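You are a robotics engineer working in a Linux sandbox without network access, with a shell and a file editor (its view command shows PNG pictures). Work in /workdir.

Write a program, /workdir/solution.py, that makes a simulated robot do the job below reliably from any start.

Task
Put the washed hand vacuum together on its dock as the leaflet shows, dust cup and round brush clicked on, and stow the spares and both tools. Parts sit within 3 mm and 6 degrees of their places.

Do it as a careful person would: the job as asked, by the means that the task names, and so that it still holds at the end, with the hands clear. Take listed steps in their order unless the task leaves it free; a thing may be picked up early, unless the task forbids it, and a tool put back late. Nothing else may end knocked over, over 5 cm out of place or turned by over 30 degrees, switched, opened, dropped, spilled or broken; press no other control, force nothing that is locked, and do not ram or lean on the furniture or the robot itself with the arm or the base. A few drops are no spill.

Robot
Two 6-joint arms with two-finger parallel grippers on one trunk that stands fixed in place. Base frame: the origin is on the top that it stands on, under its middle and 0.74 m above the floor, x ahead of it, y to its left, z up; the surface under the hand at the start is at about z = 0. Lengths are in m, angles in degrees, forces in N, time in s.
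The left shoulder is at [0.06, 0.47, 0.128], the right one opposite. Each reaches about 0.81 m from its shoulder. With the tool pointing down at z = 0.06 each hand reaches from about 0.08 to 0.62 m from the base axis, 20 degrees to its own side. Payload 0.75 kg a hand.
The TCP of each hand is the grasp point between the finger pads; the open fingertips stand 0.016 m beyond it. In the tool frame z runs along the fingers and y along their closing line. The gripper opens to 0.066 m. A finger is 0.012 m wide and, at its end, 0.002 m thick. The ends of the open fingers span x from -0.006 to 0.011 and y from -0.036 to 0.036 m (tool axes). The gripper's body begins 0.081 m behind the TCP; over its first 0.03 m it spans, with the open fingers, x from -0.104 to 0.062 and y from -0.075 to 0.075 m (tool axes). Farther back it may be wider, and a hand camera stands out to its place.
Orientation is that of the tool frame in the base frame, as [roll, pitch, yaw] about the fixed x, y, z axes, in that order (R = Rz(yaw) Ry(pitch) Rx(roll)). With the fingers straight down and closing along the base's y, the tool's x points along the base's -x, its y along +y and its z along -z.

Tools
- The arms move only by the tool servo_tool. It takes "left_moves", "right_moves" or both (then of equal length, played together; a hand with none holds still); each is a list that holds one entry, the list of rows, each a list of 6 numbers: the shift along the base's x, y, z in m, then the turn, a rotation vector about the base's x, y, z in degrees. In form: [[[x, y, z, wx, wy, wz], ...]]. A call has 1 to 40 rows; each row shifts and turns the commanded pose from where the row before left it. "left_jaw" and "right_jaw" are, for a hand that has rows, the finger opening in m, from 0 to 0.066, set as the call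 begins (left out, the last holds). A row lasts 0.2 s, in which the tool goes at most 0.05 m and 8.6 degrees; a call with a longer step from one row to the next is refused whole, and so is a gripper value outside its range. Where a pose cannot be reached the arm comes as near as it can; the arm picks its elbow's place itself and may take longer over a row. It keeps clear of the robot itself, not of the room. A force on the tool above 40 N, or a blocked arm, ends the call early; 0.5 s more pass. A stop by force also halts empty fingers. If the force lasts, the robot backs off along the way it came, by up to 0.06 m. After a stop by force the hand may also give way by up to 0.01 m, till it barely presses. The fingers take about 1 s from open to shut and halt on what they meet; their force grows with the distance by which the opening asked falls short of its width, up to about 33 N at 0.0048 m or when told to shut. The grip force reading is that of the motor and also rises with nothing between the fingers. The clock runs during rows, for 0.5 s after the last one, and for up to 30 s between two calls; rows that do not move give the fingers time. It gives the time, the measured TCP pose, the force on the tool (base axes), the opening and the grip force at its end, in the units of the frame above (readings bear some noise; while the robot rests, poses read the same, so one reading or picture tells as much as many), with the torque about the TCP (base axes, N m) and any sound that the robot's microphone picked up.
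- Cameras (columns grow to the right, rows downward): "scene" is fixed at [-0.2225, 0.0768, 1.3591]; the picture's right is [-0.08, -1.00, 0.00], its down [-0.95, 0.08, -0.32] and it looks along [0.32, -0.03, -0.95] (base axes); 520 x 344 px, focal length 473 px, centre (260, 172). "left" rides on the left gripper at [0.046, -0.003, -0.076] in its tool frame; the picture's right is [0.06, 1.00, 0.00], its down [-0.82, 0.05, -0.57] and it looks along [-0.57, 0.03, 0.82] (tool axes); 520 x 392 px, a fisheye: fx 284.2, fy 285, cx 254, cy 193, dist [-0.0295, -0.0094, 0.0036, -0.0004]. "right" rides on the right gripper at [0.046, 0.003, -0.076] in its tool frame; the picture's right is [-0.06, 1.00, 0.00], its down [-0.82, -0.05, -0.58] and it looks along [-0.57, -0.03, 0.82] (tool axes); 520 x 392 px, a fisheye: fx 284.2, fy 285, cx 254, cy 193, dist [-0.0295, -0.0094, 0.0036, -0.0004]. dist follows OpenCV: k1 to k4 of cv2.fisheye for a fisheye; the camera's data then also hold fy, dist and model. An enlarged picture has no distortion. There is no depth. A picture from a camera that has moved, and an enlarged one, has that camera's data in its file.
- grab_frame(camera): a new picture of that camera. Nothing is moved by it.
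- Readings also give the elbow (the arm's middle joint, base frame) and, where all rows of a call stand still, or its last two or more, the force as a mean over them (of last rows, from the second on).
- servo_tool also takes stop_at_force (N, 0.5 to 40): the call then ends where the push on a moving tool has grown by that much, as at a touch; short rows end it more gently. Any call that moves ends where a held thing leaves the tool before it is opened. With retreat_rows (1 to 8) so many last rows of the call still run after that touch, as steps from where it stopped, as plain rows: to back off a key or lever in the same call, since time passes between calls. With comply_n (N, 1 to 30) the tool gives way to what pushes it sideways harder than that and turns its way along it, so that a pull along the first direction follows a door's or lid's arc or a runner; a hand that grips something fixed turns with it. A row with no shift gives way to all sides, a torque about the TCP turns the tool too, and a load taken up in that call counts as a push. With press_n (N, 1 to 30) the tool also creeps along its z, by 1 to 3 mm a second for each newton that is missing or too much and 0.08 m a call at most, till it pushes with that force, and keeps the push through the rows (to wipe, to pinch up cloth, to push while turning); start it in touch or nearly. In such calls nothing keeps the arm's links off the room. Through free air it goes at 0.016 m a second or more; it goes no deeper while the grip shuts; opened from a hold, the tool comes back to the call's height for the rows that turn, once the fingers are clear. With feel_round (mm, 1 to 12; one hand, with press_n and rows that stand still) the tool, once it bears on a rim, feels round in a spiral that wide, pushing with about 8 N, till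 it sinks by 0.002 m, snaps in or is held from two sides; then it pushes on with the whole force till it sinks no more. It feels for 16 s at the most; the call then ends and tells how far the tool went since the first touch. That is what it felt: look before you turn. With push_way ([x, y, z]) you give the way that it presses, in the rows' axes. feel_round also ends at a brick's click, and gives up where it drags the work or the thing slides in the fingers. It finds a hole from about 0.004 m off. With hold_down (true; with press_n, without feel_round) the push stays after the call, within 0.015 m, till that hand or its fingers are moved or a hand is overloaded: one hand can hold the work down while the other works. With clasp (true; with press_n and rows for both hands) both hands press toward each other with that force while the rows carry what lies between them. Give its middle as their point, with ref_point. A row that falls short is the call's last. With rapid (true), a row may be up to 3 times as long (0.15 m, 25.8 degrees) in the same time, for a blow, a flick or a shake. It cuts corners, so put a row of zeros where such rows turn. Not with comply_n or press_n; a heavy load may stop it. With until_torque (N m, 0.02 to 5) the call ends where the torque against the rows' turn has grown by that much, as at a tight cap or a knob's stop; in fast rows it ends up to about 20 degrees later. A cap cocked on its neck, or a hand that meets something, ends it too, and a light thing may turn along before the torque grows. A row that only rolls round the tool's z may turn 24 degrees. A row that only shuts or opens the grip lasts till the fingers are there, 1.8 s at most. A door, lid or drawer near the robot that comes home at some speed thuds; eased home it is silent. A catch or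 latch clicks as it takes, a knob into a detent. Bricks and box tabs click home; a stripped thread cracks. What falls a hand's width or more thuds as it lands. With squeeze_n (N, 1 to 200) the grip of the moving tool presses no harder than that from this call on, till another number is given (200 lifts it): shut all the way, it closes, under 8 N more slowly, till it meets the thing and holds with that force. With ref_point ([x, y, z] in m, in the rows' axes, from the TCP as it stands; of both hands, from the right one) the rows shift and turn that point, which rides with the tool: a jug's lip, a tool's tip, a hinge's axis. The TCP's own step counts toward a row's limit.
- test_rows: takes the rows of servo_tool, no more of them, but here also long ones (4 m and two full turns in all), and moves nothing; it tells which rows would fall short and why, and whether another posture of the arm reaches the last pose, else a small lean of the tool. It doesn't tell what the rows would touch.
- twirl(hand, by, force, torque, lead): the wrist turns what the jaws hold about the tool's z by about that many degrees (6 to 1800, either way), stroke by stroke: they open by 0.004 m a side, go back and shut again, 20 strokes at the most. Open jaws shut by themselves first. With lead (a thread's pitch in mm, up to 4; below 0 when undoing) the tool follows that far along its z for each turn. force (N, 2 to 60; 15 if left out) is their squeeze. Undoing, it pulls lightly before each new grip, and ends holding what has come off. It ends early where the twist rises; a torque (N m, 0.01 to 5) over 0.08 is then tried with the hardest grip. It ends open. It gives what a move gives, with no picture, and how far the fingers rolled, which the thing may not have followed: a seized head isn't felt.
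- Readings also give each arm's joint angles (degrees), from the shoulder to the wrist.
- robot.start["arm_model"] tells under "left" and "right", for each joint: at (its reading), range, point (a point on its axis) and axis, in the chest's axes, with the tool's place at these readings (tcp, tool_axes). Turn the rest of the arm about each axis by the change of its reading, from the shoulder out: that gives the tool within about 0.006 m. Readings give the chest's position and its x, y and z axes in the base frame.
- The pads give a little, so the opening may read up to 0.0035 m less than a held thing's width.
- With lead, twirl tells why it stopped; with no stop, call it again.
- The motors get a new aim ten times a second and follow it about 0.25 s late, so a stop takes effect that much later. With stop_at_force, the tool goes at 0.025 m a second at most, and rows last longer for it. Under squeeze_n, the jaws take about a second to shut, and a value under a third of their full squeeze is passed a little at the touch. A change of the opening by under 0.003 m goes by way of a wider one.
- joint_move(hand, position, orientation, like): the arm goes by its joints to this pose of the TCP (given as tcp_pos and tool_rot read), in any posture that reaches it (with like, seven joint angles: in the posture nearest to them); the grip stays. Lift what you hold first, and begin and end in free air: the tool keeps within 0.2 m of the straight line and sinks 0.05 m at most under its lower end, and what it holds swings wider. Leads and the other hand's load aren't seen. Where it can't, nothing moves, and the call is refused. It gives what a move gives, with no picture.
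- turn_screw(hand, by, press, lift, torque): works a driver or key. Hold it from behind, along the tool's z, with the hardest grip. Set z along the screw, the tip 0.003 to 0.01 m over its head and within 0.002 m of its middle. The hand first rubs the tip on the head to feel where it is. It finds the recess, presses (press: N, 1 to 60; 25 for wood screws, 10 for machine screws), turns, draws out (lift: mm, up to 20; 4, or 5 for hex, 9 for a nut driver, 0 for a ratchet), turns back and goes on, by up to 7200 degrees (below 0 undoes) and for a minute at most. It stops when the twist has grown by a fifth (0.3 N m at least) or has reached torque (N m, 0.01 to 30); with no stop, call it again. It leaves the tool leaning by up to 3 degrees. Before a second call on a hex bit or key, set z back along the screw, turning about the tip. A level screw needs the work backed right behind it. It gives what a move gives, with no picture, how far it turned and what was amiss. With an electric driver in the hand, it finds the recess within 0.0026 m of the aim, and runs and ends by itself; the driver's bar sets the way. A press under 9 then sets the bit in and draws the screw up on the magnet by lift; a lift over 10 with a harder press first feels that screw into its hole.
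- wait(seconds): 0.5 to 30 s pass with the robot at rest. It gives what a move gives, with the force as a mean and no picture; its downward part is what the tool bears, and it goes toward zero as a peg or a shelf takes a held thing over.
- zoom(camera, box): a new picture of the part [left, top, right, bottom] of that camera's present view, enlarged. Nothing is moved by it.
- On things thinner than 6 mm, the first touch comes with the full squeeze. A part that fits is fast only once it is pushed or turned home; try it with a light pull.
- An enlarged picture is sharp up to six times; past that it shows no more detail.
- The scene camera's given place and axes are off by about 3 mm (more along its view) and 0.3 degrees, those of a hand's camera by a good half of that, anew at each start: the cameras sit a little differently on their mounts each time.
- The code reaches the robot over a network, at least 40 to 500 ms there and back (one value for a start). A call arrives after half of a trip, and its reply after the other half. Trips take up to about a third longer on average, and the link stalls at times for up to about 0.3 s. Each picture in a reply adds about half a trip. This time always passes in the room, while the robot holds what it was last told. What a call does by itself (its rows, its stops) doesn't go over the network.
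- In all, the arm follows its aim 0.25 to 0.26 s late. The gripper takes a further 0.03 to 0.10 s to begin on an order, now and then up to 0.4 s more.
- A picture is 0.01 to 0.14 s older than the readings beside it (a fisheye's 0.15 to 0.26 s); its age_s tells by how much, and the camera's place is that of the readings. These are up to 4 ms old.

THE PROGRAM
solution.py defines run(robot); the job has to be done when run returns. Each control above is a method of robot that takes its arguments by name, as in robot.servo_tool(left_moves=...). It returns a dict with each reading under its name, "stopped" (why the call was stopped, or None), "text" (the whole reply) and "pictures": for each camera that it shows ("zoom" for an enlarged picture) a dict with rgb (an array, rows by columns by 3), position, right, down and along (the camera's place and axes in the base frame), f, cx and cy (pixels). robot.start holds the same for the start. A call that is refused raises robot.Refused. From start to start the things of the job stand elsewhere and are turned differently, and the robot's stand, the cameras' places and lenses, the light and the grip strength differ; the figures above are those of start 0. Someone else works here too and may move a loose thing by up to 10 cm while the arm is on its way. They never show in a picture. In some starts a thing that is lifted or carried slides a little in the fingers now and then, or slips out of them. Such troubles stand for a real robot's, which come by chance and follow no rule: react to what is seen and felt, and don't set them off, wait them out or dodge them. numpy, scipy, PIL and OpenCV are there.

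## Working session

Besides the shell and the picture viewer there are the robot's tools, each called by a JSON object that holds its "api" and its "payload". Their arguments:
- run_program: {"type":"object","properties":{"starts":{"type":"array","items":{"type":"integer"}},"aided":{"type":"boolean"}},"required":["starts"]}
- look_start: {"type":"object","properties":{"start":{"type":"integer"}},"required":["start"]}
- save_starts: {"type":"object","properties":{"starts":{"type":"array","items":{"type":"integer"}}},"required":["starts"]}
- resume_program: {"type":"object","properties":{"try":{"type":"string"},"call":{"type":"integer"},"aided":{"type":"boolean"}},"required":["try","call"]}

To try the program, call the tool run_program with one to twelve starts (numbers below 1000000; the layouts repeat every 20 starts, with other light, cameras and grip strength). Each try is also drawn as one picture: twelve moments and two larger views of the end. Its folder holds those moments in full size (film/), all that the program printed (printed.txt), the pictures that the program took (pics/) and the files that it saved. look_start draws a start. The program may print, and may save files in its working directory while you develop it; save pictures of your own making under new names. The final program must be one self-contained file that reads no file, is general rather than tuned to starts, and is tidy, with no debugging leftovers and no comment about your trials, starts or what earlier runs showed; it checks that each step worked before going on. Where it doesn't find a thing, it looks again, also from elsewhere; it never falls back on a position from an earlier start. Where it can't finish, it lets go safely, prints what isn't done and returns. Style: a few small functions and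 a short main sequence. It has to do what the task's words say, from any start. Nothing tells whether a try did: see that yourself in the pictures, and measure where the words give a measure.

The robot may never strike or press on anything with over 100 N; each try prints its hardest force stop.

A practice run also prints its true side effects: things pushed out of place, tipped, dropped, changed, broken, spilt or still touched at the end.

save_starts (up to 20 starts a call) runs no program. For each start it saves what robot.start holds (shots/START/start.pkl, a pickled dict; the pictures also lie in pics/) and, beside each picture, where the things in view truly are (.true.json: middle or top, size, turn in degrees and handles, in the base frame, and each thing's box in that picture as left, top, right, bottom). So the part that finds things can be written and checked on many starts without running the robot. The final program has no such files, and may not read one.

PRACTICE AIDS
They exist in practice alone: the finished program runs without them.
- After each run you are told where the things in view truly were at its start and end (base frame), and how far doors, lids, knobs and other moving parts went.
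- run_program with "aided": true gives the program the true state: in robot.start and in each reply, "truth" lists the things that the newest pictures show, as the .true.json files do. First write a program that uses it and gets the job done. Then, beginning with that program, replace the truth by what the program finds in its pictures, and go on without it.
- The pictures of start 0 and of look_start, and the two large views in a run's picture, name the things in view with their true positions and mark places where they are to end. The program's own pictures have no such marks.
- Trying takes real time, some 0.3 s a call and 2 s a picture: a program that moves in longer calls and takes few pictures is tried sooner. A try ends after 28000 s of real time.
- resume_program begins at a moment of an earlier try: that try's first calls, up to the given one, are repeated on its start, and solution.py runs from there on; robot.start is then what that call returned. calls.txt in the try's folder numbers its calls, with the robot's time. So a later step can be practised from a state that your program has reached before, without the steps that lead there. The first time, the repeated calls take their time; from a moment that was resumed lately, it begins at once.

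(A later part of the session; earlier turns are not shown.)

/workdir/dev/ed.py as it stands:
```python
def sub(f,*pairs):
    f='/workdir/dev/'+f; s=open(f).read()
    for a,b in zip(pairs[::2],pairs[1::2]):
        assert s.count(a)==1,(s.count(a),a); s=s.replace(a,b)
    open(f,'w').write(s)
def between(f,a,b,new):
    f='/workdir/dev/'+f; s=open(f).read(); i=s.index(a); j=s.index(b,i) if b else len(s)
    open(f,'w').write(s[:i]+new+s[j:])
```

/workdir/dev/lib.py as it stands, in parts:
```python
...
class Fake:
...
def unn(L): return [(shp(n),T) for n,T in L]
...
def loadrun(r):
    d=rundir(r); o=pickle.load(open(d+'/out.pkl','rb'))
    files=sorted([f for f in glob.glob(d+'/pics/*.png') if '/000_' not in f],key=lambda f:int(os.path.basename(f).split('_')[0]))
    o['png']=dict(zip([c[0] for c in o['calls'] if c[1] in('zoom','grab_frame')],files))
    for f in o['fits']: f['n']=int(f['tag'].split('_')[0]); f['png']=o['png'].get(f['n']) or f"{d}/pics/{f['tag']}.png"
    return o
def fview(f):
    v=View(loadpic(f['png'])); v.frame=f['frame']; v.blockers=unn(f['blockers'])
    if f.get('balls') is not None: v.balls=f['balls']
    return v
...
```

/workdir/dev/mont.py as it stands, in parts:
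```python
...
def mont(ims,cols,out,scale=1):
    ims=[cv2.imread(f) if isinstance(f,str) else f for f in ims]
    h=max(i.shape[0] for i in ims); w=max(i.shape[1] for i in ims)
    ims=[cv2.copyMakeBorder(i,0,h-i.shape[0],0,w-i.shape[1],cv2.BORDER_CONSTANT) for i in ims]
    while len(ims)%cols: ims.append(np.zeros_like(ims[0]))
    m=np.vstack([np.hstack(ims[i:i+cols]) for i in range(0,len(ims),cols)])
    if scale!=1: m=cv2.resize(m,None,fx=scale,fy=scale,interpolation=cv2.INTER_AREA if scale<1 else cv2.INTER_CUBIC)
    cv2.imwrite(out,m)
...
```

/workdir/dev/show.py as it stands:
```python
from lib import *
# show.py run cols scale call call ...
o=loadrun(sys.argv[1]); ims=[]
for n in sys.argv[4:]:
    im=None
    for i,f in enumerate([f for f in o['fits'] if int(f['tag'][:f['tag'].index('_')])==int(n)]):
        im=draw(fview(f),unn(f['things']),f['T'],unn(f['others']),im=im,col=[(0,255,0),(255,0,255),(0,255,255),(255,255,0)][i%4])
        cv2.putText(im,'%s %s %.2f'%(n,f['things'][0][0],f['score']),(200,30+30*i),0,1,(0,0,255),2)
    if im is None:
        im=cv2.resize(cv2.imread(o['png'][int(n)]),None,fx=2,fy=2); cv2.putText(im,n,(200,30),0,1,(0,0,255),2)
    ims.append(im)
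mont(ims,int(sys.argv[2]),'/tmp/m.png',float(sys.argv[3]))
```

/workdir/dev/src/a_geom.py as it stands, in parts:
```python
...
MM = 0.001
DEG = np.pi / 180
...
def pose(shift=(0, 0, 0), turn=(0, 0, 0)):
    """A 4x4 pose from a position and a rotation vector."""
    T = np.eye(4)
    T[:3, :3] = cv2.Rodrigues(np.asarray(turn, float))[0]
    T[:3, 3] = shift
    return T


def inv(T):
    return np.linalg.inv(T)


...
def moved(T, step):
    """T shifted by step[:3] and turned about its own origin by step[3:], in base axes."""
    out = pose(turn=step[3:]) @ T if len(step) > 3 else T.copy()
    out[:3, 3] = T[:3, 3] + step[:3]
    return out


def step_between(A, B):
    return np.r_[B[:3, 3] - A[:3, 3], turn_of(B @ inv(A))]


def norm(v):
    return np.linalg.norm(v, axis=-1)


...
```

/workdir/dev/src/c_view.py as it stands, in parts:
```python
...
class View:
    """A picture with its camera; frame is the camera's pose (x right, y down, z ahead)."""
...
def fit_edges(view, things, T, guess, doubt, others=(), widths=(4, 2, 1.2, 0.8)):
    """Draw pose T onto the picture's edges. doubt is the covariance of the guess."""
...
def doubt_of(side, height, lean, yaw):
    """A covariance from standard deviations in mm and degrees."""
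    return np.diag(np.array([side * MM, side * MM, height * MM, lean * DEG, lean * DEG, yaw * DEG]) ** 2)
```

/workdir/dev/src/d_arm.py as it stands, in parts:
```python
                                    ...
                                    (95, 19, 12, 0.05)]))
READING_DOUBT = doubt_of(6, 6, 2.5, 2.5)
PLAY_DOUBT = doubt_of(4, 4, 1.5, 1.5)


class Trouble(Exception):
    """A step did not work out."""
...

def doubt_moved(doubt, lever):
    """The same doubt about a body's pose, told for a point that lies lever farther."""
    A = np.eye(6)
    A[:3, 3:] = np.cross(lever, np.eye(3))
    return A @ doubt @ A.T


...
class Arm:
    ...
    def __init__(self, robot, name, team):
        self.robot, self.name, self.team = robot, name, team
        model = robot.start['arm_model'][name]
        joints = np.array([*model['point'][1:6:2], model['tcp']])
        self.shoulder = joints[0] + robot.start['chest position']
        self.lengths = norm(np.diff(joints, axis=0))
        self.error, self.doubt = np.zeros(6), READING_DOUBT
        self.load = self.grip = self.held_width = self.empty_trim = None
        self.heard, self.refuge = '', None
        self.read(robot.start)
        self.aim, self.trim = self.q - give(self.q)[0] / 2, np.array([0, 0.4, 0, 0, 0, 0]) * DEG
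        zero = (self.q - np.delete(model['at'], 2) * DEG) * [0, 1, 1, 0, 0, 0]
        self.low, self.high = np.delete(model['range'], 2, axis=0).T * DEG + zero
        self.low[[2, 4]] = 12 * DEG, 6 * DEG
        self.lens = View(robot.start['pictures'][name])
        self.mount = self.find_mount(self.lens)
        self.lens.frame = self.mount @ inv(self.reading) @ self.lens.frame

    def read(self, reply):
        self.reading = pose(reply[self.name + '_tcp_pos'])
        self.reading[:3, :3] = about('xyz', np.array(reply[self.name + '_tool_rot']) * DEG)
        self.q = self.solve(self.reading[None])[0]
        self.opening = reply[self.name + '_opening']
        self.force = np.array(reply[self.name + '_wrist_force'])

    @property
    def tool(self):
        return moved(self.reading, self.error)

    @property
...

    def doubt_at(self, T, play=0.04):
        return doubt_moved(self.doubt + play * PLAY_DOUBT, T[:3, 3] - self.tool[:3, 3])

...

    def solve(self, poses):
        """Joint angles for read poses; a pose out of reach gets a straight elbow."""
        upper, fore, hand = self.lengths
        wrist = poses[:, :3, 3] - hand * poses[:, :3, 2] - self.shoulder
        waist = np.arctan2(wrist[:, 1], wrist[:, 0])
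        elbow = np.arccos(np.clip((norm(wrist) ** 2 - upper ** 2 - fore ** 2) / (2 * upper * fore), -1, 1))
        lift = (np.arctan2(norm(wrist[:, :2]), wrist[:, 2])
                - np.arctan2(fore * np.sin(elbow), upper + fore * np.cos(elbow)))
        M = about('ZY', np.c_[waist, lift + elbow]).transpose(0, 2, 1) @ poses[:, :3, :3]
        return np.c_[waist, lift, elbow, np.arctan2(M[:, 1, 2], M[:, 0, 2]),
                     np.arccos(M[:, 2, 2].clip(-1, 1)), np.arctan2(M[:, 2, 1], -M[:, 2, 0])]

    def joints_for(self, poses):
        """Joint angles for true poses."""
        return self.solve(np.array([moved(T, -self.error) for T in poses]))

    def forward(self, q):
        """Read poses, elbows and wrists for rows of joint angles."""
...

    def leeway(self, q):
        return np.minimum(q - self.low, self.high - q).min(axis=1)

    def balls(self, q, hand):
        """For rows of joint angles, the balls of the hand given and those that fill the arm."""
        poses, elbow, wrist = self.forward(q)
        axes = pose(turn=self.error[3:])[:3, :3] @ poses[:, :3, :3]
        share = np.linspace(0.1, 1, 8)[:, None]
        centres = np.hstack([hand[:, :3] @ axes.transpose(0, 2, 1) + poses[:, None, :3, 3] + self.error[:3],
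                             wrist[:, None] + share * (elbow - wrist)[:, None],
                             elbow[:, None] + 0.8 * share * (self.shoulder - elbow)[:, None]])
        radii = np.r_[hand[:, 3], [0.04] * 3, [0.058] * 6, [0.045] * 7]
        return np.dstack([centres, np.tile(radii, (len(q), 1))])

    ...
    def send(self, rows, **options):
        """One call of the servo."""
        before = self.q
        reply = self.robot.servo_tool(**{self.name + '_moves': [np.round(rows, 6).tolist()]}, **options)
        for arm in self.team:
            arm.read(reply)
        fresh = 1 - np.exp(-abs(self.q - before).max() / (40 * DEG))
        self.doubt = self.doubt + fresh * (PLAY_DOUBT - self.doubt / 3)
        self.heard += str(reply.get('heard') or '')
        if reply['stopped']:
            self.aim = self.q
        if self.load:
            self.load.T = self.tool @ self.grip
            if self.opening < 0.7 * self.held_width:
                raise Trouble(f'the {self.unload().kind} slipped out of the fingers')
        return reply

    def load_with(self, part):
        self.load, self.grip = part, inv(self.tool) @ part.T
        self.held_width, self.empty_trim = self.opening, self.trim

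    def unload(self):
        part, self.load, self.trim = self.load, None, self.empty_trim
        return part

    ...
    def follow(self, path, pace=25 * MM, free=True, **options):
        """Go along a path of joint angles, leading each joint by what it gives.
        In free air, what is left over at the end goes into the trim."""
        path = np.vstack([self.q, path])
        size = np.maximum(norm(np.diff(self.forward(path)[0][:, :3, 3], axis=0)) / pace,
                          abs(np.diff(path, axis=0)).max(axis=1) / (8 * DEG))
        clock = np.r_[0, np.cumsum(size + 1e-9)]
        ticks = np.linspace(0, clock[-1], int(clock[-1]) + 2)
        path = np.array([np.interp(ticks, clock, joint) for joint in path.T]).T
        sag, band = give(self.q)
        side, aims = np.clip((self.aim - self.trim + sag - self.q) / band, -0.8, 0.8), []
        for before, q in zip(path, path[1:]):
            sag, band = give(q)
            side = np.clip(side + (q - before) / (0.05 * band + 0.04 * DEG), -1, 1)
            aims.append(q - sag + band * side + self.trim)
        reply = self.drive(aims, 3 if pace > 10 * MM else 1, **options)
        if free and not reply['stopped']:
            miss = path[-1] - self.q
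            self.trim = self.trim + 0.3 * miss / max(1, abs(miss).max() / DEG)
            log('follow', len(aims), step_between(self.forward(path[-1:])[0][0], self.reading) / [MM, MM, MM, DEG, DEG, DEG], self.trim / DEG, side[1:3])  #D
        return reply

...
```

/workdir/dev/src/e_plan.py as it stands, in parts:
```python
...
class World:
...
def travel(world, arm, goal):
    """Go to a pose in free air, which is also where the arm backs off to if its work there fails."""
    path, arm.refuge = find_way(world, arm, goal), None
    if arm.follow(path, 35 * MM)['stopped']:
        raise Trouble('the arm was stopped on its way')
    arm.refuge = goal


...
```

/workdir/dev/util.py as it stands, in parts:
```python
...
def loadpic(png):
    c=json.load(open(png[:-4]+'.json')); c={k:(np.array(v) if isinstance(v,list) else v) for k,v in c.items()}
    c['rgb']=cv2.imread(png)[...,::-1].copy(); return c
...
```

```bash
cd /workdir/dev; ./lg 15:3 99 107 "in\?|opened|END|SOUND"; python - <<'E'
from lib import *
for s,n in((3,103),(5,90),(8,103),(0,83),(1,90),(4,91),(10,85)):
    o=loadrun('15:%d'%s); c=o['calls'][n-1]; a='left' if 'left_jaw' in c[2] else 'right'
    print(s,c[2].get(a+'_jaw'),[(o['calls'][k][3].get(a+'_opening'),o['calls'][k][3].get(a+'_finger_force')) for k in range(n-2,n+2)])
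E
python show.py 15:3 3 0.6 100 101 106; echo; ./lg 15:11 0 999 "STOP|SOUND|TROUBLE|MOVED|=====|staged"; ./lg 15:10 0 999 "STOP|SOUND|TROUBLE|MOVED"
```

```text
101 in? [0.62 -0.83 17.4 -1.1 0.1 0.3] [4.2 -6.6 14.8] disc xyz [335, -62, 141] yaw -136.0 tilt 2 foot 134
103 opened [0.3 -0.2 0.1 0.08 0.04 0.3]
106 END [0. 0. 0. -0. 0. -0.] disc xyz [335, -61, 129] yaw -119.0 tilt 96 foot 111
3 0.036 [(0.022, 32.8), (0.0226, 0.0), (0.0226, 0.0), (0.036, 0.1)]
5 0.0358 [(0.0218, 33.4), (0.0224, 0.0), (0.0224, 0.1), (0.0224, 0.1)]
8 0.036 [(0.022, 33.1), (0.0228, 0.0), (0.0228, 0.0), (0.0228, 0.1)]
0 0.0358 [(0.0218, 32.9), (0.0359, 0.0), (0.0359, 0.1), (0.0359, 0.1)]
1 0.0359 [(0.0219, 33.3), (0.0357, 0.0), (0.036, 0.1), (0.036, 0.0)]
4 0.0363 [(0.0223, 23.4), (0.0363, 0.1), (0.0363, 0.0), (0.0363, 0.0)]
10 0.036 [(0.022, 24.4), (0.0357, 0.1), (0.0359, 0.0), (0.0359, 0.2)]

4 ===== motor 0.00 left 0.05 10.00
52 ===== disc 0.26 left 0.03 10.00
69 STOPPED stopped in row 9 (left hand): the held thing left the tool; the commanded pose is now the measured one
69 SOUND heard thud
69 TROUBLE the disc slipped out of the fingers
74 MOVED disc [-91.27 -88.33 -194.2 -0.4 0.1 138.7] 0
74 ===== disc 0.92 left 0.03 0.00
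125 ===== filter 0.27 left 0.03 10.00
173 ===== guard 1.46 right 0.04 30.00
225 ===== cup 1.02 left 0.02 20.00
290 SOUND heard snap
300 ===== brush 0.30 left 0.04 30.00
338 SOUND heard snap
348 ===== battery inf left 0.03 0.00
348 staged 5.17 right 0.03 10.0 [0.1 -0.1 0.]
359 TROUBLE the battery slipped out of the fingers
361 STOPPED stopped in row 1 (right hand): the held thing left the tool; the commanded pose is now the measured one
365 MOVED battery [-5.96 -1.96 -40.2 -0.2 0.1 -5.0] 0
365 ===== battery inf left 0.03 0.00
365 staged 5.20 right 0.04 20.0 [0.1 -0.1 0.]
399 MOVED battery [-5. 1. 0. 0. -0. -1.] 0
399 ===== battery 2.71 left 0.03 40.00
450 ===== filter 1.25 left 0.03 20.00
496 ===== crevice 4.96 right 0.01 40.00
557 ===== upholstery 0.37 right 0.06 20.00
139 TROUBLE the guard is not where it was
145 MOVED guard [27. 52. 0. 0. 0. -8.] 0
247 SOUND heard snap
260 TROUBLE the brush is not where it was
302 SOUND heard snap
```

```bash
cd /workdir/dev; ./lg 15:10 254 266 "sight|TROU"; echo; ./lg 15:9 0 60 | cut -c1-140 | head -50;  echo; ./lg 15:0 0 999 "=====|staged|TROUBLE"
```

```text
254 sight right motor 0.66 198 [-0.02 -0.0 0.0 -0.0 -0.0 0.0]
260 sight right brush 0.31 152 [0.37 5.8 5.6 2.4 -0.2 0.1]
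260 TROUBLE the brush is not where it was

4 ===== motor 0.00 left 0.05 10.00
7 sight left motor 0.65 358 [-3.53 -13.8 -0.3 -3.6 0.7 0.3]
8 at [-3.23 0.74 32.9 -0.0 0.1 0.1] motor xyz [308, 426, 67] yaw 111.0 tilt 0 foot 0
9 sight left motor 0.68 338 [1.4 0.03 1.1 -0.0 -0.2 0.1]
10 at [-0.36 -0.5 11.36 -0.1 0.3 -0.4] motor xyz [308, 426, 67] yaw 111.0 tilt 0 foot 0
11 sight left motor 0.64 330 [-0.06 0.2 -0.0 0.1 -0.0 -0.0]
12 at [0.42 -0.34 -0.7 0.0 0.2 0.1] motor xyz [308, 426, 67] yaw 111.0 tilt 0 foot 0
13 sight left motor 0.67 320 [0.17 0.8 -0.1 0.0 -0.0 -0.1]
13 at [0.37 -1.01 -0.6 -0.0 0.2 0.2] motor xyz [308, 426, 67] yaw 111.0 tilt 0 foot 0
14 closed 53.70 [0.47 -0.9 -1.1 -0.0 0.2 0.1] [0.8 0.4 10.5]
16 grip 0.71 323 [-0.13 -0.4 0.2 0.2 0.0 0.2]
16 lifted 53.70 [-0.14 0.5 -1.3 -0.3 -0.1 0.0] motor xyz [308, 426, 105] yaw 111.0 tilt 0 foot 39
18 sight left dock 0.94 75 [-8.59 12.1 0.2 1.9 1.9 1.2]
18 viewpoint (15, -10, 0, 15) 0.70 0.70
20 sight right dock 0.69 300 [-0.71 -3.7 -8.9 -1.6 -3.8 1.5]
23 grip 0.64 325 [-0.71 0.6 -5.2 0.0 0.2 0.2]
23 sight left dock 0.90 68 [-0.05 0.3 0.3 0.0 -0.1 0.1]
24 sight right dock 0.85 167 [-0.16 0.3 -0.0 0.0 -0.1 0.0]
24 watch 0.57 97 [-0.28 0.8 -0.5 1.2 -0.7 -0.0] ray [0.0 0.9 -0.2]
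26 grip 0.64 325 [0.11 0.0 -0.0 0.0 -0.0 0.1]
26 sight left dock 0.92 69 [0.08 -0.0 0.0 0.1 -0.0 0.0]
27 sight right dock 0.85 164 [0.03 -0.0 -0.0 0. -0. -0.]
27 watch 0.59 95 [-0.13 0.8 -0.1 0.7 -0.2 0.2] ray [0.0 0.9 -0.2]
27 over [-0.8 0.42 31.22 0.2 -0.1 0.4] motor xyz [238, 46, 105] yaw 61.0 tilt 0 foot 39
32 lined [-0.28 1.27 24.7 0.2 0.0 -0.1]
33 down 20.72 [0.57 -1.3 22.1 -0.3 -0.2 -0.1] [-0.8 1.2 1.]
34 down 18.10 [1.42 -3.0 22.1 -0.6 -0.3 -0.1] [0.9 -3.4 12.6]
35 grip 0.29 304 [-0.96 2.0 2.6 1.2 0.7 -0.7]
35 sight left dock 0.82 73 [0.22 -0.0 -0.0 0.2 -0.0 0.2]
36 sight right dock 0.83 144 [-0.2 -0.08 -0.2 -0.0 0. -0.0]
36 watch 0.38 72 [-1.12 4.3 -0.2 3.3 0.3 -0.0] ray [0.0 0.9 -0.3]
36 in? [0.08 1.29 22.0 1.4 0.1 -0.3] [0.9 -3.4 12.6] motor xyz [239, 45, 75] yaw 61.0 tilt 1 foot 8
38 grip 0.30 302 [-2.16 3.7 1.2 2.3 1.4 -0.0]
38 sight left dock 0.87 77 [-1.19 5.8 -0.2 2.2 0.2 -0.1]
39 sight right dock 0.81 168 [0.02 0.0 0.0 0.0 0.0 0.]
39 watch 0.33 102 [-1.84 4.7 -4.3 3.8 0.7 -0.1] ray [0.0 0.9 -0.2]
39 over [1.92 -4.4 33.94 -2.3 -0.2 0.3] motor xyz [240, 45, 86] yaw 62.0 tilt 1 foot 19
41 grip 0.26 305 [-0.32 1.4 -0.6 1.3 0.6 0.5]
41 sight left dock 0.80 75 [-0.55 -0.4 0.1 0.0 0.1 0.0]
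42 sight right dock 0.83 164 [0.01 -0.0 -0.0 0. 0. 0.]
42 watch 0.33 98 [-0.72 1.9 -1.9 2.5 0.2 0.] ray [0.0 0.9 -0.2]
42 over [0.59 -0.33 31.8 -0.1 -0.1 -0.0] motor xyz [239, 46, 84] yaw 61.0 tilt 0 foot 17
47 lined [-0.61 -0.28 26.8 -0.0 0.2 -0.0]
48 down 22.88 [0.78 -0.9 25.1 -0.2 -0.2 -0.0] [2.4 -3.8 -0.8]
49 down 21.16 [1. -1.24 22.1 -0.2 -0.0 -0.0] [-2.6 2.1 2.]
50 down 18.16 [1.92 -2.2 22.2 -0.4 -0.2 -0.0] [1. -1.7 10.8]
51 grip 0.28 305 [0.89 0.9 -0.6 1.1 0.0 0.6]
51 sight left dock 0.88 74 [0.39 0.5 -0.0 0.2 -0.1 0.1]
52 sight right dock 0.85 143 [0.15 0.0 0.0 0. -0.0 -0.]
52 watch 0.36 65 [-0.95 2.8 -0.0 2.5 0.0 0.] ray [0.0 0.9 -0.3]

4 ===== motor 0.00 left 0.05 10.00
52 ===== disc 0.53 left 0.03 10.00
89 ===== filter 0.28 left 0.03 10.00
134 ===== guard 1.50 right 0.04 30.00
191 ===== cup 1.02 left 0.02 20.00
249 ===== brush 2.50 right 0.04 40.00
313 ===== battery 13.17 left 0.04 60.00
313 staged 7.74 right 0.04 10.0 [0.1 -0.1 0.]
335 ===== battery 4.90 left 0.03 40.00
382 ===== filter 0.93 left 0.03 10.00
437 ===== crevice 2.89 right 0.01 40.00
659 TROUBLE the crevice does not go in
668 TROUBLE2 the pose is out of reach
671 ===== upholstery 1.06 right 0.06 20.00
686 TROUBLE the upholstery is not where it was
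698 TROUBLE2 the pose is out of reach
701 ===== upholstery 1.12 right 0.06 20.00
712 TROUBLE the upholstery is not where it was
720 TROUBLE2 the pose is out of reach
722 ===== upholstery 0.86 right 0.06 20.00
729 TROUBLE the upholstery is not where it was
741 TROUBLE2 the pose is out of reach
744 ===== upholstery 0.99 right 0.06 20.00
751 TROUBLE the upholstery is not where it was
763 TROUBLE2 the pose is out of reach
```

```bash
cd /workdir/dev; ./lg 15:0 437 490 "=====|lifted|over|lined|down|in\?|STOP" | cut -c1-150 | head -24; ./lg 15:0 671 690 | cut -c1-130; python show.py 15:0 3 0.6 451 453 476 477 686 712; cp /tmp/m.png /tmp/m1.png; python show.py 15:10 2 0.8 260 269
```

```text
437 ===== crevice 2.89 right 0.01 40.00
450 lifted 10.10 [0.24 0.0 -0.5 -0.0 0.1 0.0] crevice xyz [309, -174, 97] yaw 10.0 tilt 0 foot 39
462 over [0.34 -2.58 41.8 -1.5 -0.1 0.1] crevice xyz [368, -16, 110] yaw 110.0 tilt 5 foot 51
466 over [0.91 -1.72 42.6 -3.1 -1.0 -1.1] crevice xyz [367, -13, 111] yaw 110.0 tilt 7 foot 51
470 over [3.31 -2.58 44.7 -3.3 -2.4 -0.2] crevice xyz [367, -12, 111] yaw 111.0 tilt 6 foot 52
476 STOPPED stopped in row 5 (right hand): the force on the tool passed its limit at 40 N (the readings are from after the stop); the commanded pose i
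478 lined [1.9 7.04 44.2 2.23 -1.2 -0.1]
479 down 40.20 [1.17 3.5 44.1 0.6 -1.0 -0.0] [-6.8 -4. 22.3]
481 in? [4. 1.35 46.19 -0.6 -3.4 -0.2] [-6.8 -4. 22.3] crevice xyz [366, -11, 110] yaw 111.0 tilt 5 foot 51
485 over [4.63 -0.2 45.47 0.3 -2.3 -0.1] crevice xyz [367, -12, 110] yaw 112.0 tilt 2 foot 52
489 over [4.94 -0.41 45.6 1.1 -1.6 -0.0] crevice xyz [368, -12, 110] yaw 111.0 tilt 1 foot 52
490 STOPPED stopped in row 5 (right hand): the force on the tool passed its limit at 40 N (the readings are from after the stop); the commanded pose i
671 MOVED crevice [0. 0. 0. 0. 0. 0.] 122
671 ===== upholstery 1.06 right 0.06 20.00
672 SOUND heard thud
674 sight right upholstery 0.92 74 [-6.02 8.5 14.1 1.0 -0.5 3.1]
677 at [2.29 -10.15 48.7 2.2 3.2 4.1] upholstery xyz [463, -209, 30] yaw -88.0 tilt 0 foot 0
678 sight right upholstery 0.92 72 [2.03 -3.3 3.2 -0.9 -1.0 -0.3]
681 at [-1.03 -7.64 24.7 1.6 2.7 4.0] upholstery xyz [463, -209, 30] yaw -88.0 tilt 0 foot 0
682 sight right upholstery 0.83 111 [-0.72 0.5 -0.5 1.1 0.7 0.2]
685 at [1.22 -8.89 13.1 1.5 1.3 3.2] upholstery xyz [465, -209, 32] yaw -89.0 tilt 8 foot -2
686 sight right upholstery 0.16 124 [3.53 0.2 -0.8 -0.0 0.1 -0.3]
686 TROUBLE the upholstery is not where it wasTraceback (most recent call last):
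  File "/workdir/dev/show.py", line 10, in <module>
    im=cv2.resize(cv2.imread(o['png'][int(n)]),None,fx=2,fy=2); cv2.putText(im,n,(200,30),0,1,(0,0,255),2)
                             ~~~~~~~~^^^^^^^^
KeyError: 451
```

```bash
cd /workdir/dev; ./lg 15:0 450 463 "sight|grip|watch"| cut -c1-130;  python show.py 15:0 3 0.6 452 458 462 674 682; cp /tmp/m.png /tmp/m1.png; python show.py 15:10 1 0.6 260; python -c "
import cv2
a=cv2.imread('/tmp/m1.png');b=cv2.imread('/tmp/m.png');a[-b.shape[0]:,-b.shape[1]:]=b;cv2.imwrite('/tmp/m.png',a)"
```

```text
450 grip 0.79 150 [0.36 -0.2 -0.2 0.0 -0.0 -0.1]
452 sight right dock 0.28 351 [-4.52 19.4 10.9 4.8 0.7 2.5]
454 sight left dock 0.60 846 [-1.02 4.6 -0.6 1.3 -0.0 -0.0]
457 grip 0.64 127 [-0.38 -1.9 0.1 -0.4 -0.1 0.1]
457 sight right dock 0.53 79 [-0.92 6.1 1.8 1.8 -0.1 3.1]
458 sight left dock 0.52 220 [-0.2 0.39 0.1 -0.0 -0.0 0.2]
458 watch 0.23 101 [1.09 -9.0 -5.4 1.2 0.6 0.3] ray [0.8 -0.4 -0.3]
461 grip 0.57 141 [-0.76 -4.0 0.3 -2.5 0.3 0.1]
461 sight right dock 0.52 77 [-0.79 0.9 -0.6 0.0 0.1 0.0]
462 sight left dock 0.54 227 [0.12 -0.3 0.1 0.0 -0.0 0.0]
462 watch 0.16 69 [-0.57 8.2 2.5 -1.3 0.1 -0.3] ray [0.8 -0.4 -0.3]
```

View /tmp/m.png

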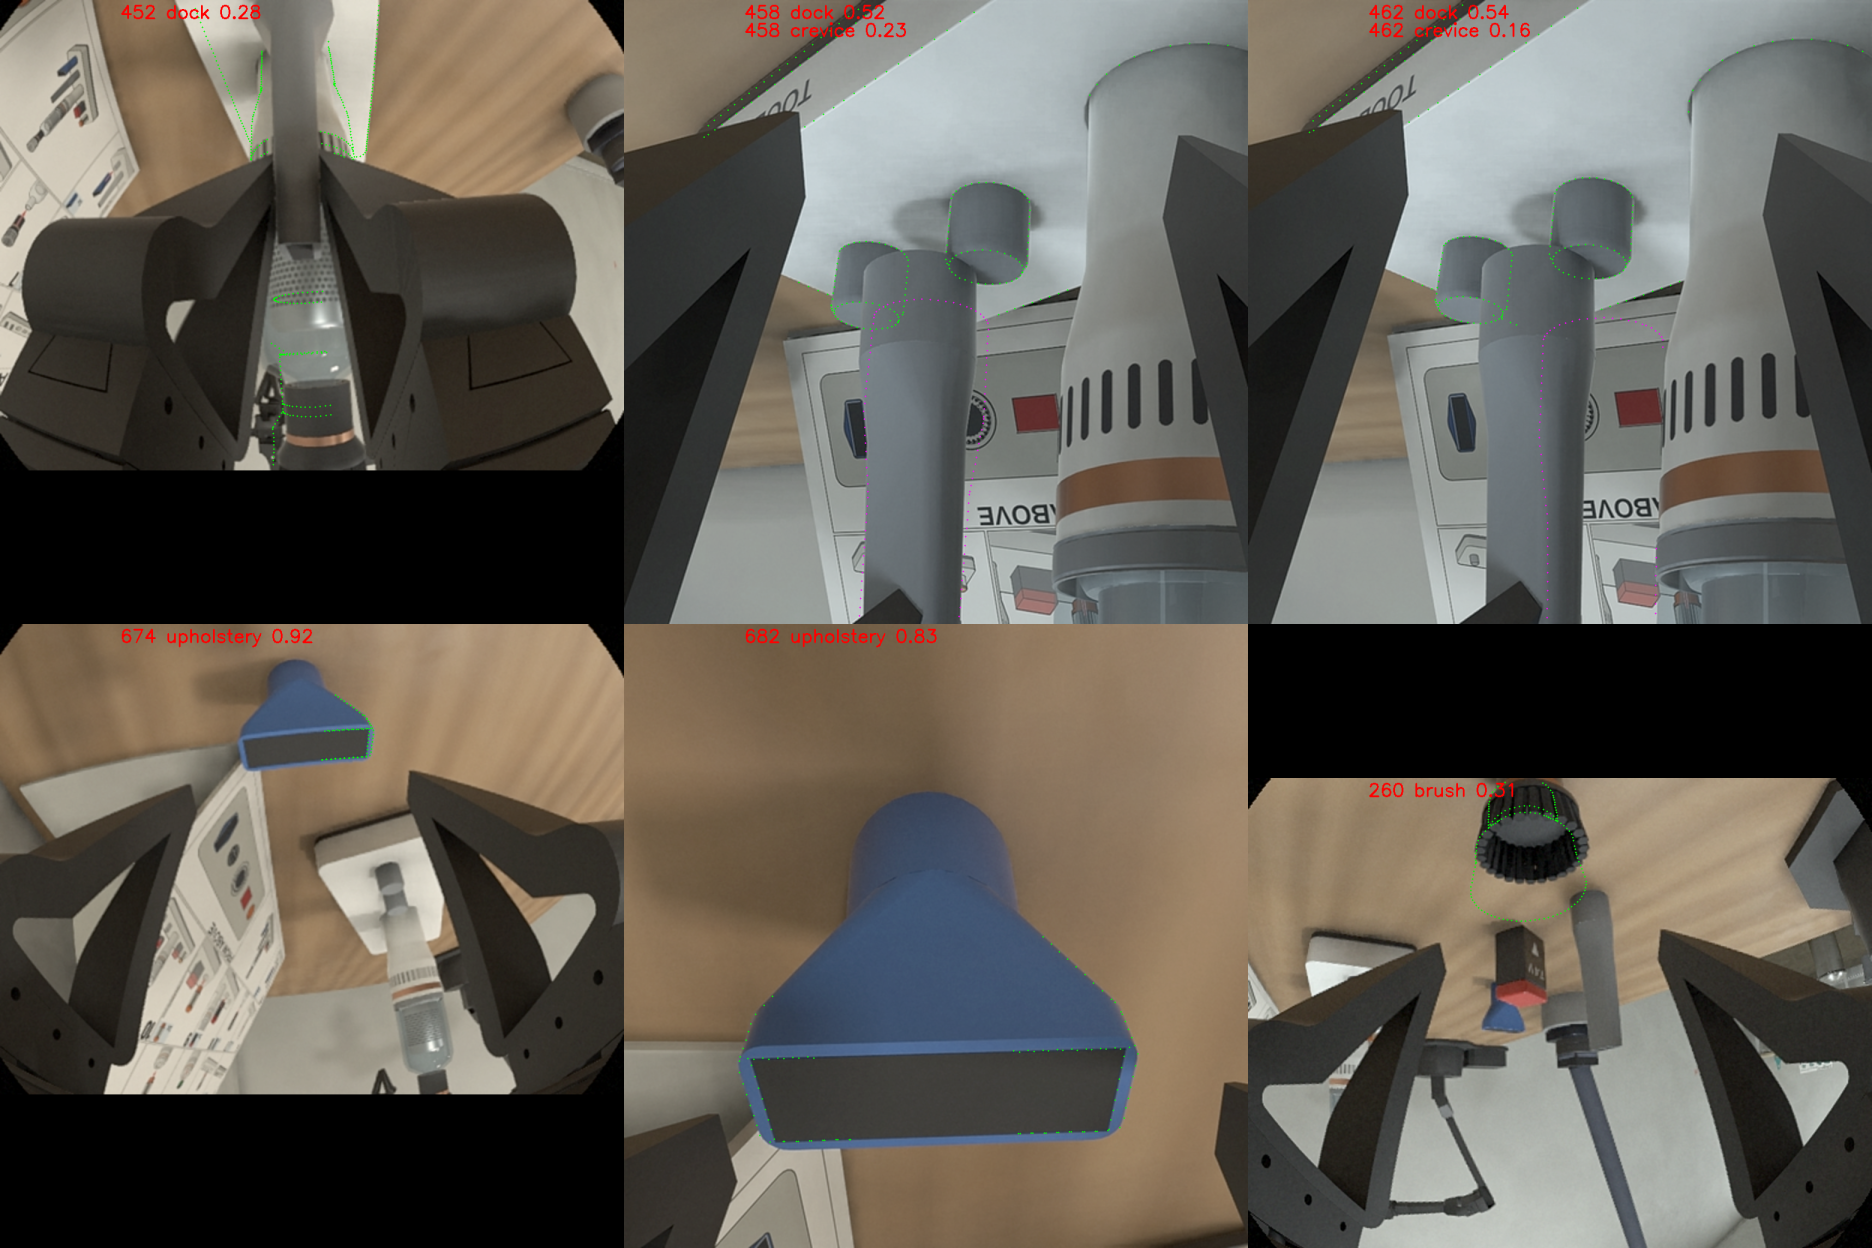

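```bash
cd /workdir/dev; cat > an_err.py <<'E'
from lib import *
from scipy.optimize import least_squares
np.set_printoptions(precision=2,suppress=True,linewidth=200)
def data(r):
    o=loadrun(r); st=int(r.split(':')[1]); w=World(Fake(st%20)); D={'left':[],'right':[]}
    calls={c[0]:c for c in o['calls']}
    for f in o['fits']:
        n=f['n']
        if n==0 or calls[n][1]!='grab_frame' or f['score']<0.45 or f['count']<100: continue
        name=calls[n][2]['camera']; a=w.arms[name=='right']
        m=max(k for k in calls if k<n and name+'_tcp_pos' in calls[k][3]); rep=calls[m][3]; a.read(rep)
        kind=f['things'][0][0]; held=rep[name+'_finger_force']>5
        if kind!='dock' and (held or abs(f['guess'][2,3])>1e-3): continue
        v=fview(f); cam=View(loadpic(f['png'])).frame
        fit=fit_edges(v,unn(f['things']),f['T'],f['T'],doubt_of(20,20,8,8),unn(f['others']),widths=(1.2,0.8))
        true_cam=f['guess']@inv(fit.T)@v.frame
        tool=true_cam@inv(a.mount@inv(a.reading)@cam)
        C=doubt_moved(fit.spread*4+doubt_of(.6,.6,.2,.5),tool[:3,3]-f['guess'][:3,3])
        D[name].append((n,a.q.copy(),step_between(a.reading,tool),C,held,kind,a))
    return D
def jac(a,q):
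    P=a.forward(np.vstack([q,q+1e-5*np.eye(6)]))[0]; return np.array([step_between(P[0],T) for T in P[1:]]).T/1e-5
if __name__=='__main__':
    out={}
    for r in sys.argv[1:]:
        for name,L in data(r).items(): out[r,name]=[(n,q,e,C,h,k,jac(a,q),a.forward(q[None])[0][0]) for n,q,e,C,h,k,a in L]
    pickle.dump(out,open('/tmp/err.pkl','wb'))
E
time python an_err.py 15:1 15:4 15:10 15:11 15:0 15:6 14:7
cat > an_err2.py <<'E'
from lib import *
from scipy.optimize import least_squares
np.set_printoptions(precision=2,suppress=True,linewidth=200)
O=pickle.load(open('/tmp/err.pkl','rb')); U=np.array([MM]*3+[DEG]*3)
def wt(q):
    upper, fore, hand = np.sin(np.cumsum(q[[1, 2, 4]])); return np.array([0, 0.6 * upper + 0.4 * fore + 0.1 * hand, fore + 0.25 * hand, 0, hand, 0])
models={'cart':lambda q,J,T:np.diag(U)*[6,6,6,2,2,2],'joint':lambda q,J,T:J*DEG,'joint+flex':lambda q,J,T:np.c_[J,(J*wt(q))[:,[1,2,4]]]*DEG,
 'j+f+base':lambda q,J,T:np.c_[J*DEG,(J*wt(q))[:,[1,2,4]]*DEG,np.eye(6)[:,:3]*MM],
 'j+f+tool':lambda q,J,T:np.c_[J*DEG,(J*wt(q))[:,[1,2,4]]*DEG,np.kron(np.eye(2),T[:3,:3])*U]}
for m,F in models.items():
    R=[]
    for k,L in O.items():
        if len(L)<10: continue
        A=[F(q,J,T) for n,q,e,C,h,kind,J,T in L]; W=[np.linalg.inv(np.linalg.cholesky(l[3])) for l in L]
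        AA=np.vstack([w@a for w,a in zip(W,A)]); b=np.concatenate([w@l[2] for w,l in zip(W,L)])
        x=least_squares(lambda x:np.r_[AA@x-b,x/5],np.zeros(AA.shape[1]),loss='soft_l1').x
        R+=[np.r_[(l[2]-a@x)/U,norm(w@(l[2]-a@x))] for a,l,w in zip(A,L,W)]
        if m in('j+f+base','joint'): print('   ',k,len(L),x)
    R=np.array(R); print(m,'med',np.median(abs(R),0),'p90',np.percentile(abs(R),90,axis=0))
E
python an_err2.py
```

```text
cart med [1.27 0.93 1.   0.44 0.56 0.61 5.32] p90 [ 4.67  3.51  4.43  1.57  1.69  2.79 12.74]
    ('15:1', 'left') 21 [ 1.48 -1.29  0.91 -5.83 -0.34  0.52]
    ('15:1', 'right') 20 [-0.94 -0.46  0.69  2.61 -0.76  0.46]
    ('15:4', 'left') 23 [ 0.82 -0.14 -0.42 -1.42  1.25 -5.79]
    ('15:4', 'right') 22 [ 0.    0.21 -0.68 -0.18  1.13  3.03]
    ('15:10', 'left') 23 [ 0.12 -0.42  0.22 -1.8  -0.67 -1.83]
    ('15:10', 'right') 19 [-0.57 -0.   -0.33  0.49  2.18  2.19]
    ('15:11', 'left') 24 [ 1.13 -0.83  0.83 -3.43 -0.38 -1.98]
    ('15:11', 'right') 23 [ 0.31 -1.14  1.48  0.85 -2.41 -2.33]
    ('15:0', 'left') 22 [-0.25  0.39 -0.48  1.22  0.83 -3.65]
    ('15:0', 'right') 17 [ 1.91  0.88 -0.8  -5.24 -0.13  2.25]
    ('15:6', 'left') 17 [ 0.    1.3  -1.52  2.22  2.63  0.39]
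    ('15:6', 'right') 18 [-1.97 -1.18  1.74  5.07 -1.02  0.63]
    ('14:7', 'left') 35 [-0.17 -0.54  0.24 -1.25 -0.73 -1.05]
    ('14:7', 'right') 26 [ 0.24  0.46 -0.67 -1.84  1.11 -1.66]
joint med [0.97 0.96 0.83 0.32 0.28 0.36 3.1 ] p90 [2.75 2.68 2.66 0.67 0.69 1.85 5.74]
joint+flex med [1.09 0.87 0.78 0.33 0.32 0.34 2.82] p90 [2.54 2.57 1.96 0.77 0.74 1.95 5.2 ]
    ('15:1', 'left') 21 [ 1.79  0.41 -0.71 -6.2  -0.76  1.3  -0.67  0.41  0.14 -4.37  6.4   2.51]
    ('15:1', 'right') 20 [-0.87  0.35 -0.44  2.64 -1.3   0.53  0.03  0.73  0.37 -1.97 -3.31  4.55]
    ('15:4', 'left') 23 [ 0.65  1.24 -1.73 -1.54  1.35 -5.71 -1.38  1.03 -0.33  1.32  1.65  2.32]
    ('15:4', 'right') 22 [ 0.04  0.88 -0.51 -0.21  0.4   3.13 -0.3   0.11  0.49 -0.11 -0.39  5.63]
    ('15:10', 'left') 23 [ 0.79  0.98 -1.21 -1.98 -0.88 -1.33 -0.58  0.65 -0.26 -6.47  1.5   3.26]
    ('15:10', 'right') 19 [-0.04  1.05 -0.97  0.38  1.92  2.56 -0.63  0.29  0.13  2.99 -4.06  3.59]
    ('15:11', 'left') 24 [ 1.27  0.8  -0.94 -3.41 -0.42 -1.77 -0.59  0.92 -0.51 -3.12  3.64  5.07]
    ('15:11', 'right') 23 [-0.41  0.37  0.4   1.02 -2.98 -2.96 -0.25  0.17  1.01 -7.92 -1.77  5.84]
    ('15:0', 'left') 22 [-0.42  1.04 -0.46  1.24  0.55 -3.82 -0.73  0.33 -0.15  1.64 -0.29  3.79]
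    ('15:0', 'right') 17 [ 1.69  1.05  0.35 -5.26 -1.49  2.01 -0.24 -0.01  1.09 -0.12  3.56  7.22]
    ('15:6', 'left') 17 [-0.77 -0.02  0.19  2.8   1.6  -0.8   0.36  0.47  1.27  9.33 -3.73  4.24]
    ('15:6', 'right') 18 [-1.53  0.96 -1.07  5.   -1.7   0.88 -0.55  1.51  0.93 -1.22 -8.19  8.28]
    ('14:7', 'left') 35 [ 0.45  1.27 -1.6  -1.46 -0.94 -0.63 -1.22  1.22 -0.55 -6.33  0.71  3.85]
    ('14:7', 'right') 26 [ 0.21  0.38 -0.15 -1.87 -0.16 -1.57  0.05  0.83  0.47  0.94  3.11  7.18]
j+f+base med [0.63 0.56 0.52 0.19 0.23 0.32 1.77] p90 [1.65 1.46 1.48 0.56 0.62 1.98 3.21]
j+f+tool med [0.6  0.76 0.45 0.2  0.15 0.26 1.66] p90 [1.88 2.13 1.54 0.64 0.49 1.83 4.06]
real	0m26.183s
user	0m19.768s
sys	0m0.540s
```

```bash
cd /workdir/dev; cat > an_err3.py <<'E'
exec(open('an_err2.py').read().split("models=")[0])
F=lambda q,J,T:np.c_[J*DEG,(J*wt(q))[:,[1,2,4]]*DEG,np.kron(np.eye(2),T[:3,:3])*U,np.eye(6)*U]
mu=np.zeros(21); sg=np.r_[1,1,1,3,1.5,2.5,.7,.7,.7,2,2,3,.5,.5,.5,2,2,2,.3,.3,.3]
for it in range(12):
    X=[];V=[];R=[]
    for k,L in O.items():
        A=[F(q,J,T) for n,q,e,C,h,kind,J,T in L]; W=[np.linalg.inv(np.linalg.cholesky(l[3]+doubt_of(.8,.8,.2,.2))) for l in L]
        AA=np.vstack([w@a for w,a in zip(W,A)]); b=np.concatenate([w@l[2] for w,l in zip(W,L)])
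        x=least_squares(lambda x:np.r_[AA@x-b,(x-mu)/sg],mu,loss='soft_l1',f_scale=2).x; X.append(x); V.append(np.linalg.inv(AA.T@AA+np.diag(sg**-2)).diagonal())
        R+=[(l[2]-a@x)/U for a,l in zip(A,L) if l[5]=='dock']
    mu=np.mean(X,0); sg=np.sqrt(np.var(X,0)+np.mean(V,0))
print(mu,sg,np.percentile(np.abs(R),(50,90,98),axis=0),sep='\n')
E
python an_err3.py
```

```text
[ 0.15  0.4  -0.37 -0.55  0.02 -0.48 -0.33  0.17 -0.12  0.64 -0.12 -1.32  0.1   0.46  0.01 -0.61  0.31  1.08 -0.06 -0.02  0.3 ]
[0.93 0.12 0.18 2.99 1.2  2.38 0.17 0.13 0.1  0.46 0.57 0.69 0.1  0.07 0.46 4.04 3.05 0.43 0.13 0.24 0.15]
[[0.57 0.46 0.33 0.11 0.14 0.14]
 [1.43 1.17 1.05 0.34 0.39 0.31]
 [2.2  1.99 1.58 0.58 0.54 0.55]]
```

```bash
cd /workdir/dev; for v in "np.c_[J*DEG,(np.eye(6)*U)[:,:3]]|np.r_[1,1,1,3,1.5,2.5,2,2,2]" "np.c_[J*DEG,(np.eye(6)*U)[:,:3],np.kron(np.eye(2),T[:3,:3])*U]|np.r_[1,1,1,3,1.5,2.5,2,2,2,2,2,2,.5,.5,.5]"; do sed -e "s/^F=.*/F=lambda q,J,T:${v%|*}/" -e "s/^mu=.*/sg=${v#*|}*1.; mu=0*sg/" an_err3.py > /tmp/e.py; PYTHONPATH=. python /tmp/e.py; done
```

```text
Traceback (most recent call last):
  File "/tmp/e.py", line 1, in <module>
    exec(open('an_err2.py').read().split("models=")[0])
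    ~~~~^^^^^^^^^^^^^^^^^^^^^^^^^^^^^^^^^^^^^^^^^^^^^^^
  File "<string>", line 1, in <module>
  File "/workdir/dev/lib.py", line 2, in <module>
    from util import *
  File "/workdir/dev/util.py", line 1, in <module>
    import json,pickle,numpy as np,cv2,glob,os,sys
ModuleNotFoundError: No module named 'cv2'
Traceback (most recent call last):
  File "/tmp/e.py", line 1, in <module>
    exec(open('an_err2.py').read().split("models=")[0])
    ~~~~^^^^^^^^^^^^^^^^^^^^^^^^^^^^^^^^^^^^^^^^^^^^^^^
  File "<string>", line 1, in <module>
  File "/workdir/dev/lib.py", line 2, in <module>
    from util import *
  File "/workdir/dev/util.py", line 1, in <module>
    import json,pickle,numpy as np,cv2,glob,os,sys
ModuleNotFoundError: No module named 'cv2'
```

```bash
cd /workdir/dev; for v in "np.c_[J*DEG,(np.eye(6)*U)[:,:3]]|np.r_[1,1,1,3,1.5,2.5,2,2,2]" "np.c_[J*DEG,(np.eye(6)*U)[:,:3],np.kron(np.eye(2),T[:3,:3])*U]|np.r_[1,1,1,3,1.5,2.5,2,2,2,2,2,2,.5,.5,.5]"; do sed -e "s/^F=.*/F=lambda q,J,T:${v%|*}/" -e "s/^mu=.*/sg=${v#*|}*1.; mu=0*sg/" an_err3.py > e_tmp.py; python e_tmp.py; done; rm e_tmp.py
```

```text
[ 0.23  0.25  0.06 -0.61 -0.1  -0.65 -0.07 -0.47  3.71]
[0.85 0.25 0.26 2.97 1.2  2.47 4.3  3.5  0.82]
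[[0.7  0.56 0.42 0.19 0.23 0.2 ]
 [1.56 1.71 1.22 0.46 0.56 0.4 ]
 [3.01 2.62 1.94 0.63 0.84 0.6 ]]
[ 0.19  0.02 -0.06 -0.6  -0.05 -0.69 -0.33  0.31  0.89  0.65 -0.15 -1.01  0.01  0.49  0.  ]
[0.93 0.23 0.21 2.98 1.2  2.4  4.07 2.88 0.43 0.54 0.68 0.86 0.22 0.07 0.46]
[[0.56 0.42 0.41 0.11 0.14 0.17]
 [1.42 1.26 1.06 0.37 0.41 0.34]
 [2.14 2.08 1.76 0.62 0.63 0.6 ]]
```

```bash
cd /workdir/dev; python - <<'E'
from ed import *
sub('src/d_arm.py','''READING_DOUBT = doubt_of(6, 6, 2.5, 2.5)
PLAY_DOUBT = doubt_of(4, 4, 1.5, 1.5)
''','''
# An arm's errors: of the six joint readings, of its foot's place, and a rest at the tool (shift and
# turn) that holds only near the present posture.
ERROR_MEAN = np.r_[0, 0.25 * DEG, np.zeros(6), 3.5 * MM, np.zeros(6)]
ERROR_DOUBT = np.diag(np.r_[np.array([1, 0.4, 0.4, 3.2, 1.4, 2.7]) * DEG,
                            np.array([8, 8, 2, 2, 2, 2]) * MM, np.full(3, 0.6 * DEG)] ** 2)
REST = np.arange(15) >= 9
''','''def doubt_moved(doubt, lever):
    """The same doubt about a body's pose, told for a point that lies lever farther."""
    A = np.eye(6)
    A[:3, 3:] = np.cross(lever, np.eye(3))
    return A @ doubt @ A.T
''','''def lever(arm):
    """Turns a small motion of a body into the same motion told for a point that lies arm farther."""
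    return np.block([[np.eye(3), np.cross(arm, np.eye(3))], [np.zeros((3, 3)), np.eye(3)]])


def doubt_moved(doubt, arm):
    return lever(arm) @ doubt @ lever(arm).T
''',"np.zeros(6), READING_DOUBT","ERROR_MEAN, ERROR_DOUBT.copy()",
'''        self.force = np.array(reply[self.name + '_wrist_force'])

    @property
    def tool(self):
        return moved(self.reading, self.error)
''','''        self.force = np.array(reply[self.name + '_wrist_force'])  #D
        self.place_tool()

    def place_tool(self):
        self.tool = self.posture(self.q[None])[0][0]
        if self.load:
            self.load.T = self.tool @ self.grip
''','''        """Joint angles for true poses."""
        return self.solve(np.array([moved(T, -self.error) for T in poses]))
''','''        """Joint readings for true poses."""
        poses = np.array(poses)
        poses[:, :3, :3] = pose(turn=-self.error[12:])[:3, :3] @ poses[:, :3, :3]
        poses[:, :3, 3] -= self.error[6:9] + self.error[9:12]
        return self.solve(poses) - self.error[:6]
''','''    def leeway(self, q):''','''    def posture(self, q):
        """True poses, elbows and wrists for rows of joint readings."""
        poses, elbow, wrist = self.forward(q + self.error[:6])
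        shift = self.error[6:9] + self.error[9:12]
        poses[:, :3, :3] = pose(turn=self.error[12:])[:3, :3] @ poses[:, :3, :3]
        poses[:, :3, 3] += shift
        return poses, elbow + shift, wrist + shift

    def leeway(self, q):''','''        poses, elbow, wrist = self.forward(q)
        axes = pose(turn=self.error[3:])[:3, :3] @ poses[:, :3, :3]
''','''        poses, elbow, wrist = self.posture(q)
''',"axes.transpose(0, 2, 1) + poses[:, None, :3, 3] + self.error[:3],","poses[:, :3, :3].transpose(0, 2, 1) + poses[:, None, :3, 3],")
between('src/d_arm.py',"    def doubt_at(","    def solve(",'''    def rates(self, T):
        """How a pose that rides on the tool changes with each of the arm's errors."""
        poses = self.posture(self.q + 1e-5 * np.eye(6))[0]
        joints = np.array([step_between(self.tool, S) for S in poses]).T / 1e-5
        return lever((T - self.tool)[:3, 3]) @ np.c_[joints, np.eye(6, 3), np.eye(6)]

    def doubt_at(self, T):
        return self.rates(T) @ self.doubt @ self.rates(T).T

    def loosen(self, T, doubt):
        self.doubt[9:, 9:] += doubt_moved(doubt, (self.tool - T)[:3, 3])

    def correct(self, seeming, true, doubt):
        """Take in that what seemed to this arm to have one pose truly has another, within a doubt."""
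        before, tool = self.doubt_at(true), true @ inv(seeming) @ self.tool
        gain = self.doubt @ self.rates(true).T @ inv(before)
        self.doubt = self.doubt - gain @ (before - doubt) @ gain.T
        self.error = self.error + gain @ step_between(seeming, true)
        self.place_tool()
        self.error[REST] += step_between(self.tool, tool)
        self.place_tool()

''')
between('src/d_arm.py',"        for arm in self.team:\n            arm.read","    def load_with",'''        for arm in self.team:
            arm.read(reply)
        kept = np.exp(-abs(self.q - before).max() / (40 * DEG) * REST)
        self.error = self.error * kept
        self.doubt = self.doubt * np.outer(kept, kept) + ERROR_DOUBT * (1 - kept ** 2)
        self.place_tool()
        self.heard += str(reply.get('heard') or '')
        if reply['stopped']:
            self.aim = self.q
        if self.load and (self.opening < 0.7 * self.held_width or 'left the tool' in str(reply['stopped'])):
            raise Trouble(f'the {self.unload().kind} slipped out of the fingers')
        return reply

''')
sub('src/d_arm.py','''        if free and not reply['stopped']:
            miss = path[-1] - self.q
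            self.trim = self.trim + 0.3 * miss / max(1, abs(miss).max() / DEG)
''','''        if free and reply['stopped']:
            raise Trouble('the arm was stopped on its way')
        if free:
            miss = path[-1] - self.q
            self.trim = np.clip(self.trim + 0.3 * miss / max(1, abs(miss).max() / DEG), -2 * DEG, 2 * DEG)
''')
sub('src/e_plan.py','''    if arm.follow(path, 35 * MM)['stopped']:
        raise Trouble('the arm was stopped on its way')
''','''    arm.follow(path, 35 * MM)
''')
E
grep -h follow /workdir/runs/015_start{1,4,10,11}/log.txt | python -c "
import sys,re,numpy as np
T=np.array([[float(x) for x in re.findall(r'\[([^]]*)\]',l)[1].split()] for l in sys.stdin]); print(T.min(0),T.max(0))"
python - <<'E'
from lib import *
ims=[]
for r in ('15:0','15:3','15:5','15:8','15:9','15:11','15:4','15:6','14:14'):
    o=loadrun(r); n=[c[0] for c in o['calls'] if c[1]=='grab_frame' and c[2]['camera']=='scene'][0]
    ims.append(cv2.imread(o['png'][n]))
mont(ims,3,'/tmp/m.png',1.3)
E
```

```text
[-0.89 -1.25 -1.43 -0.73 -1.95 -4.04] [0.61 2.62 2.39 3.75 1.52 1.  ]
```

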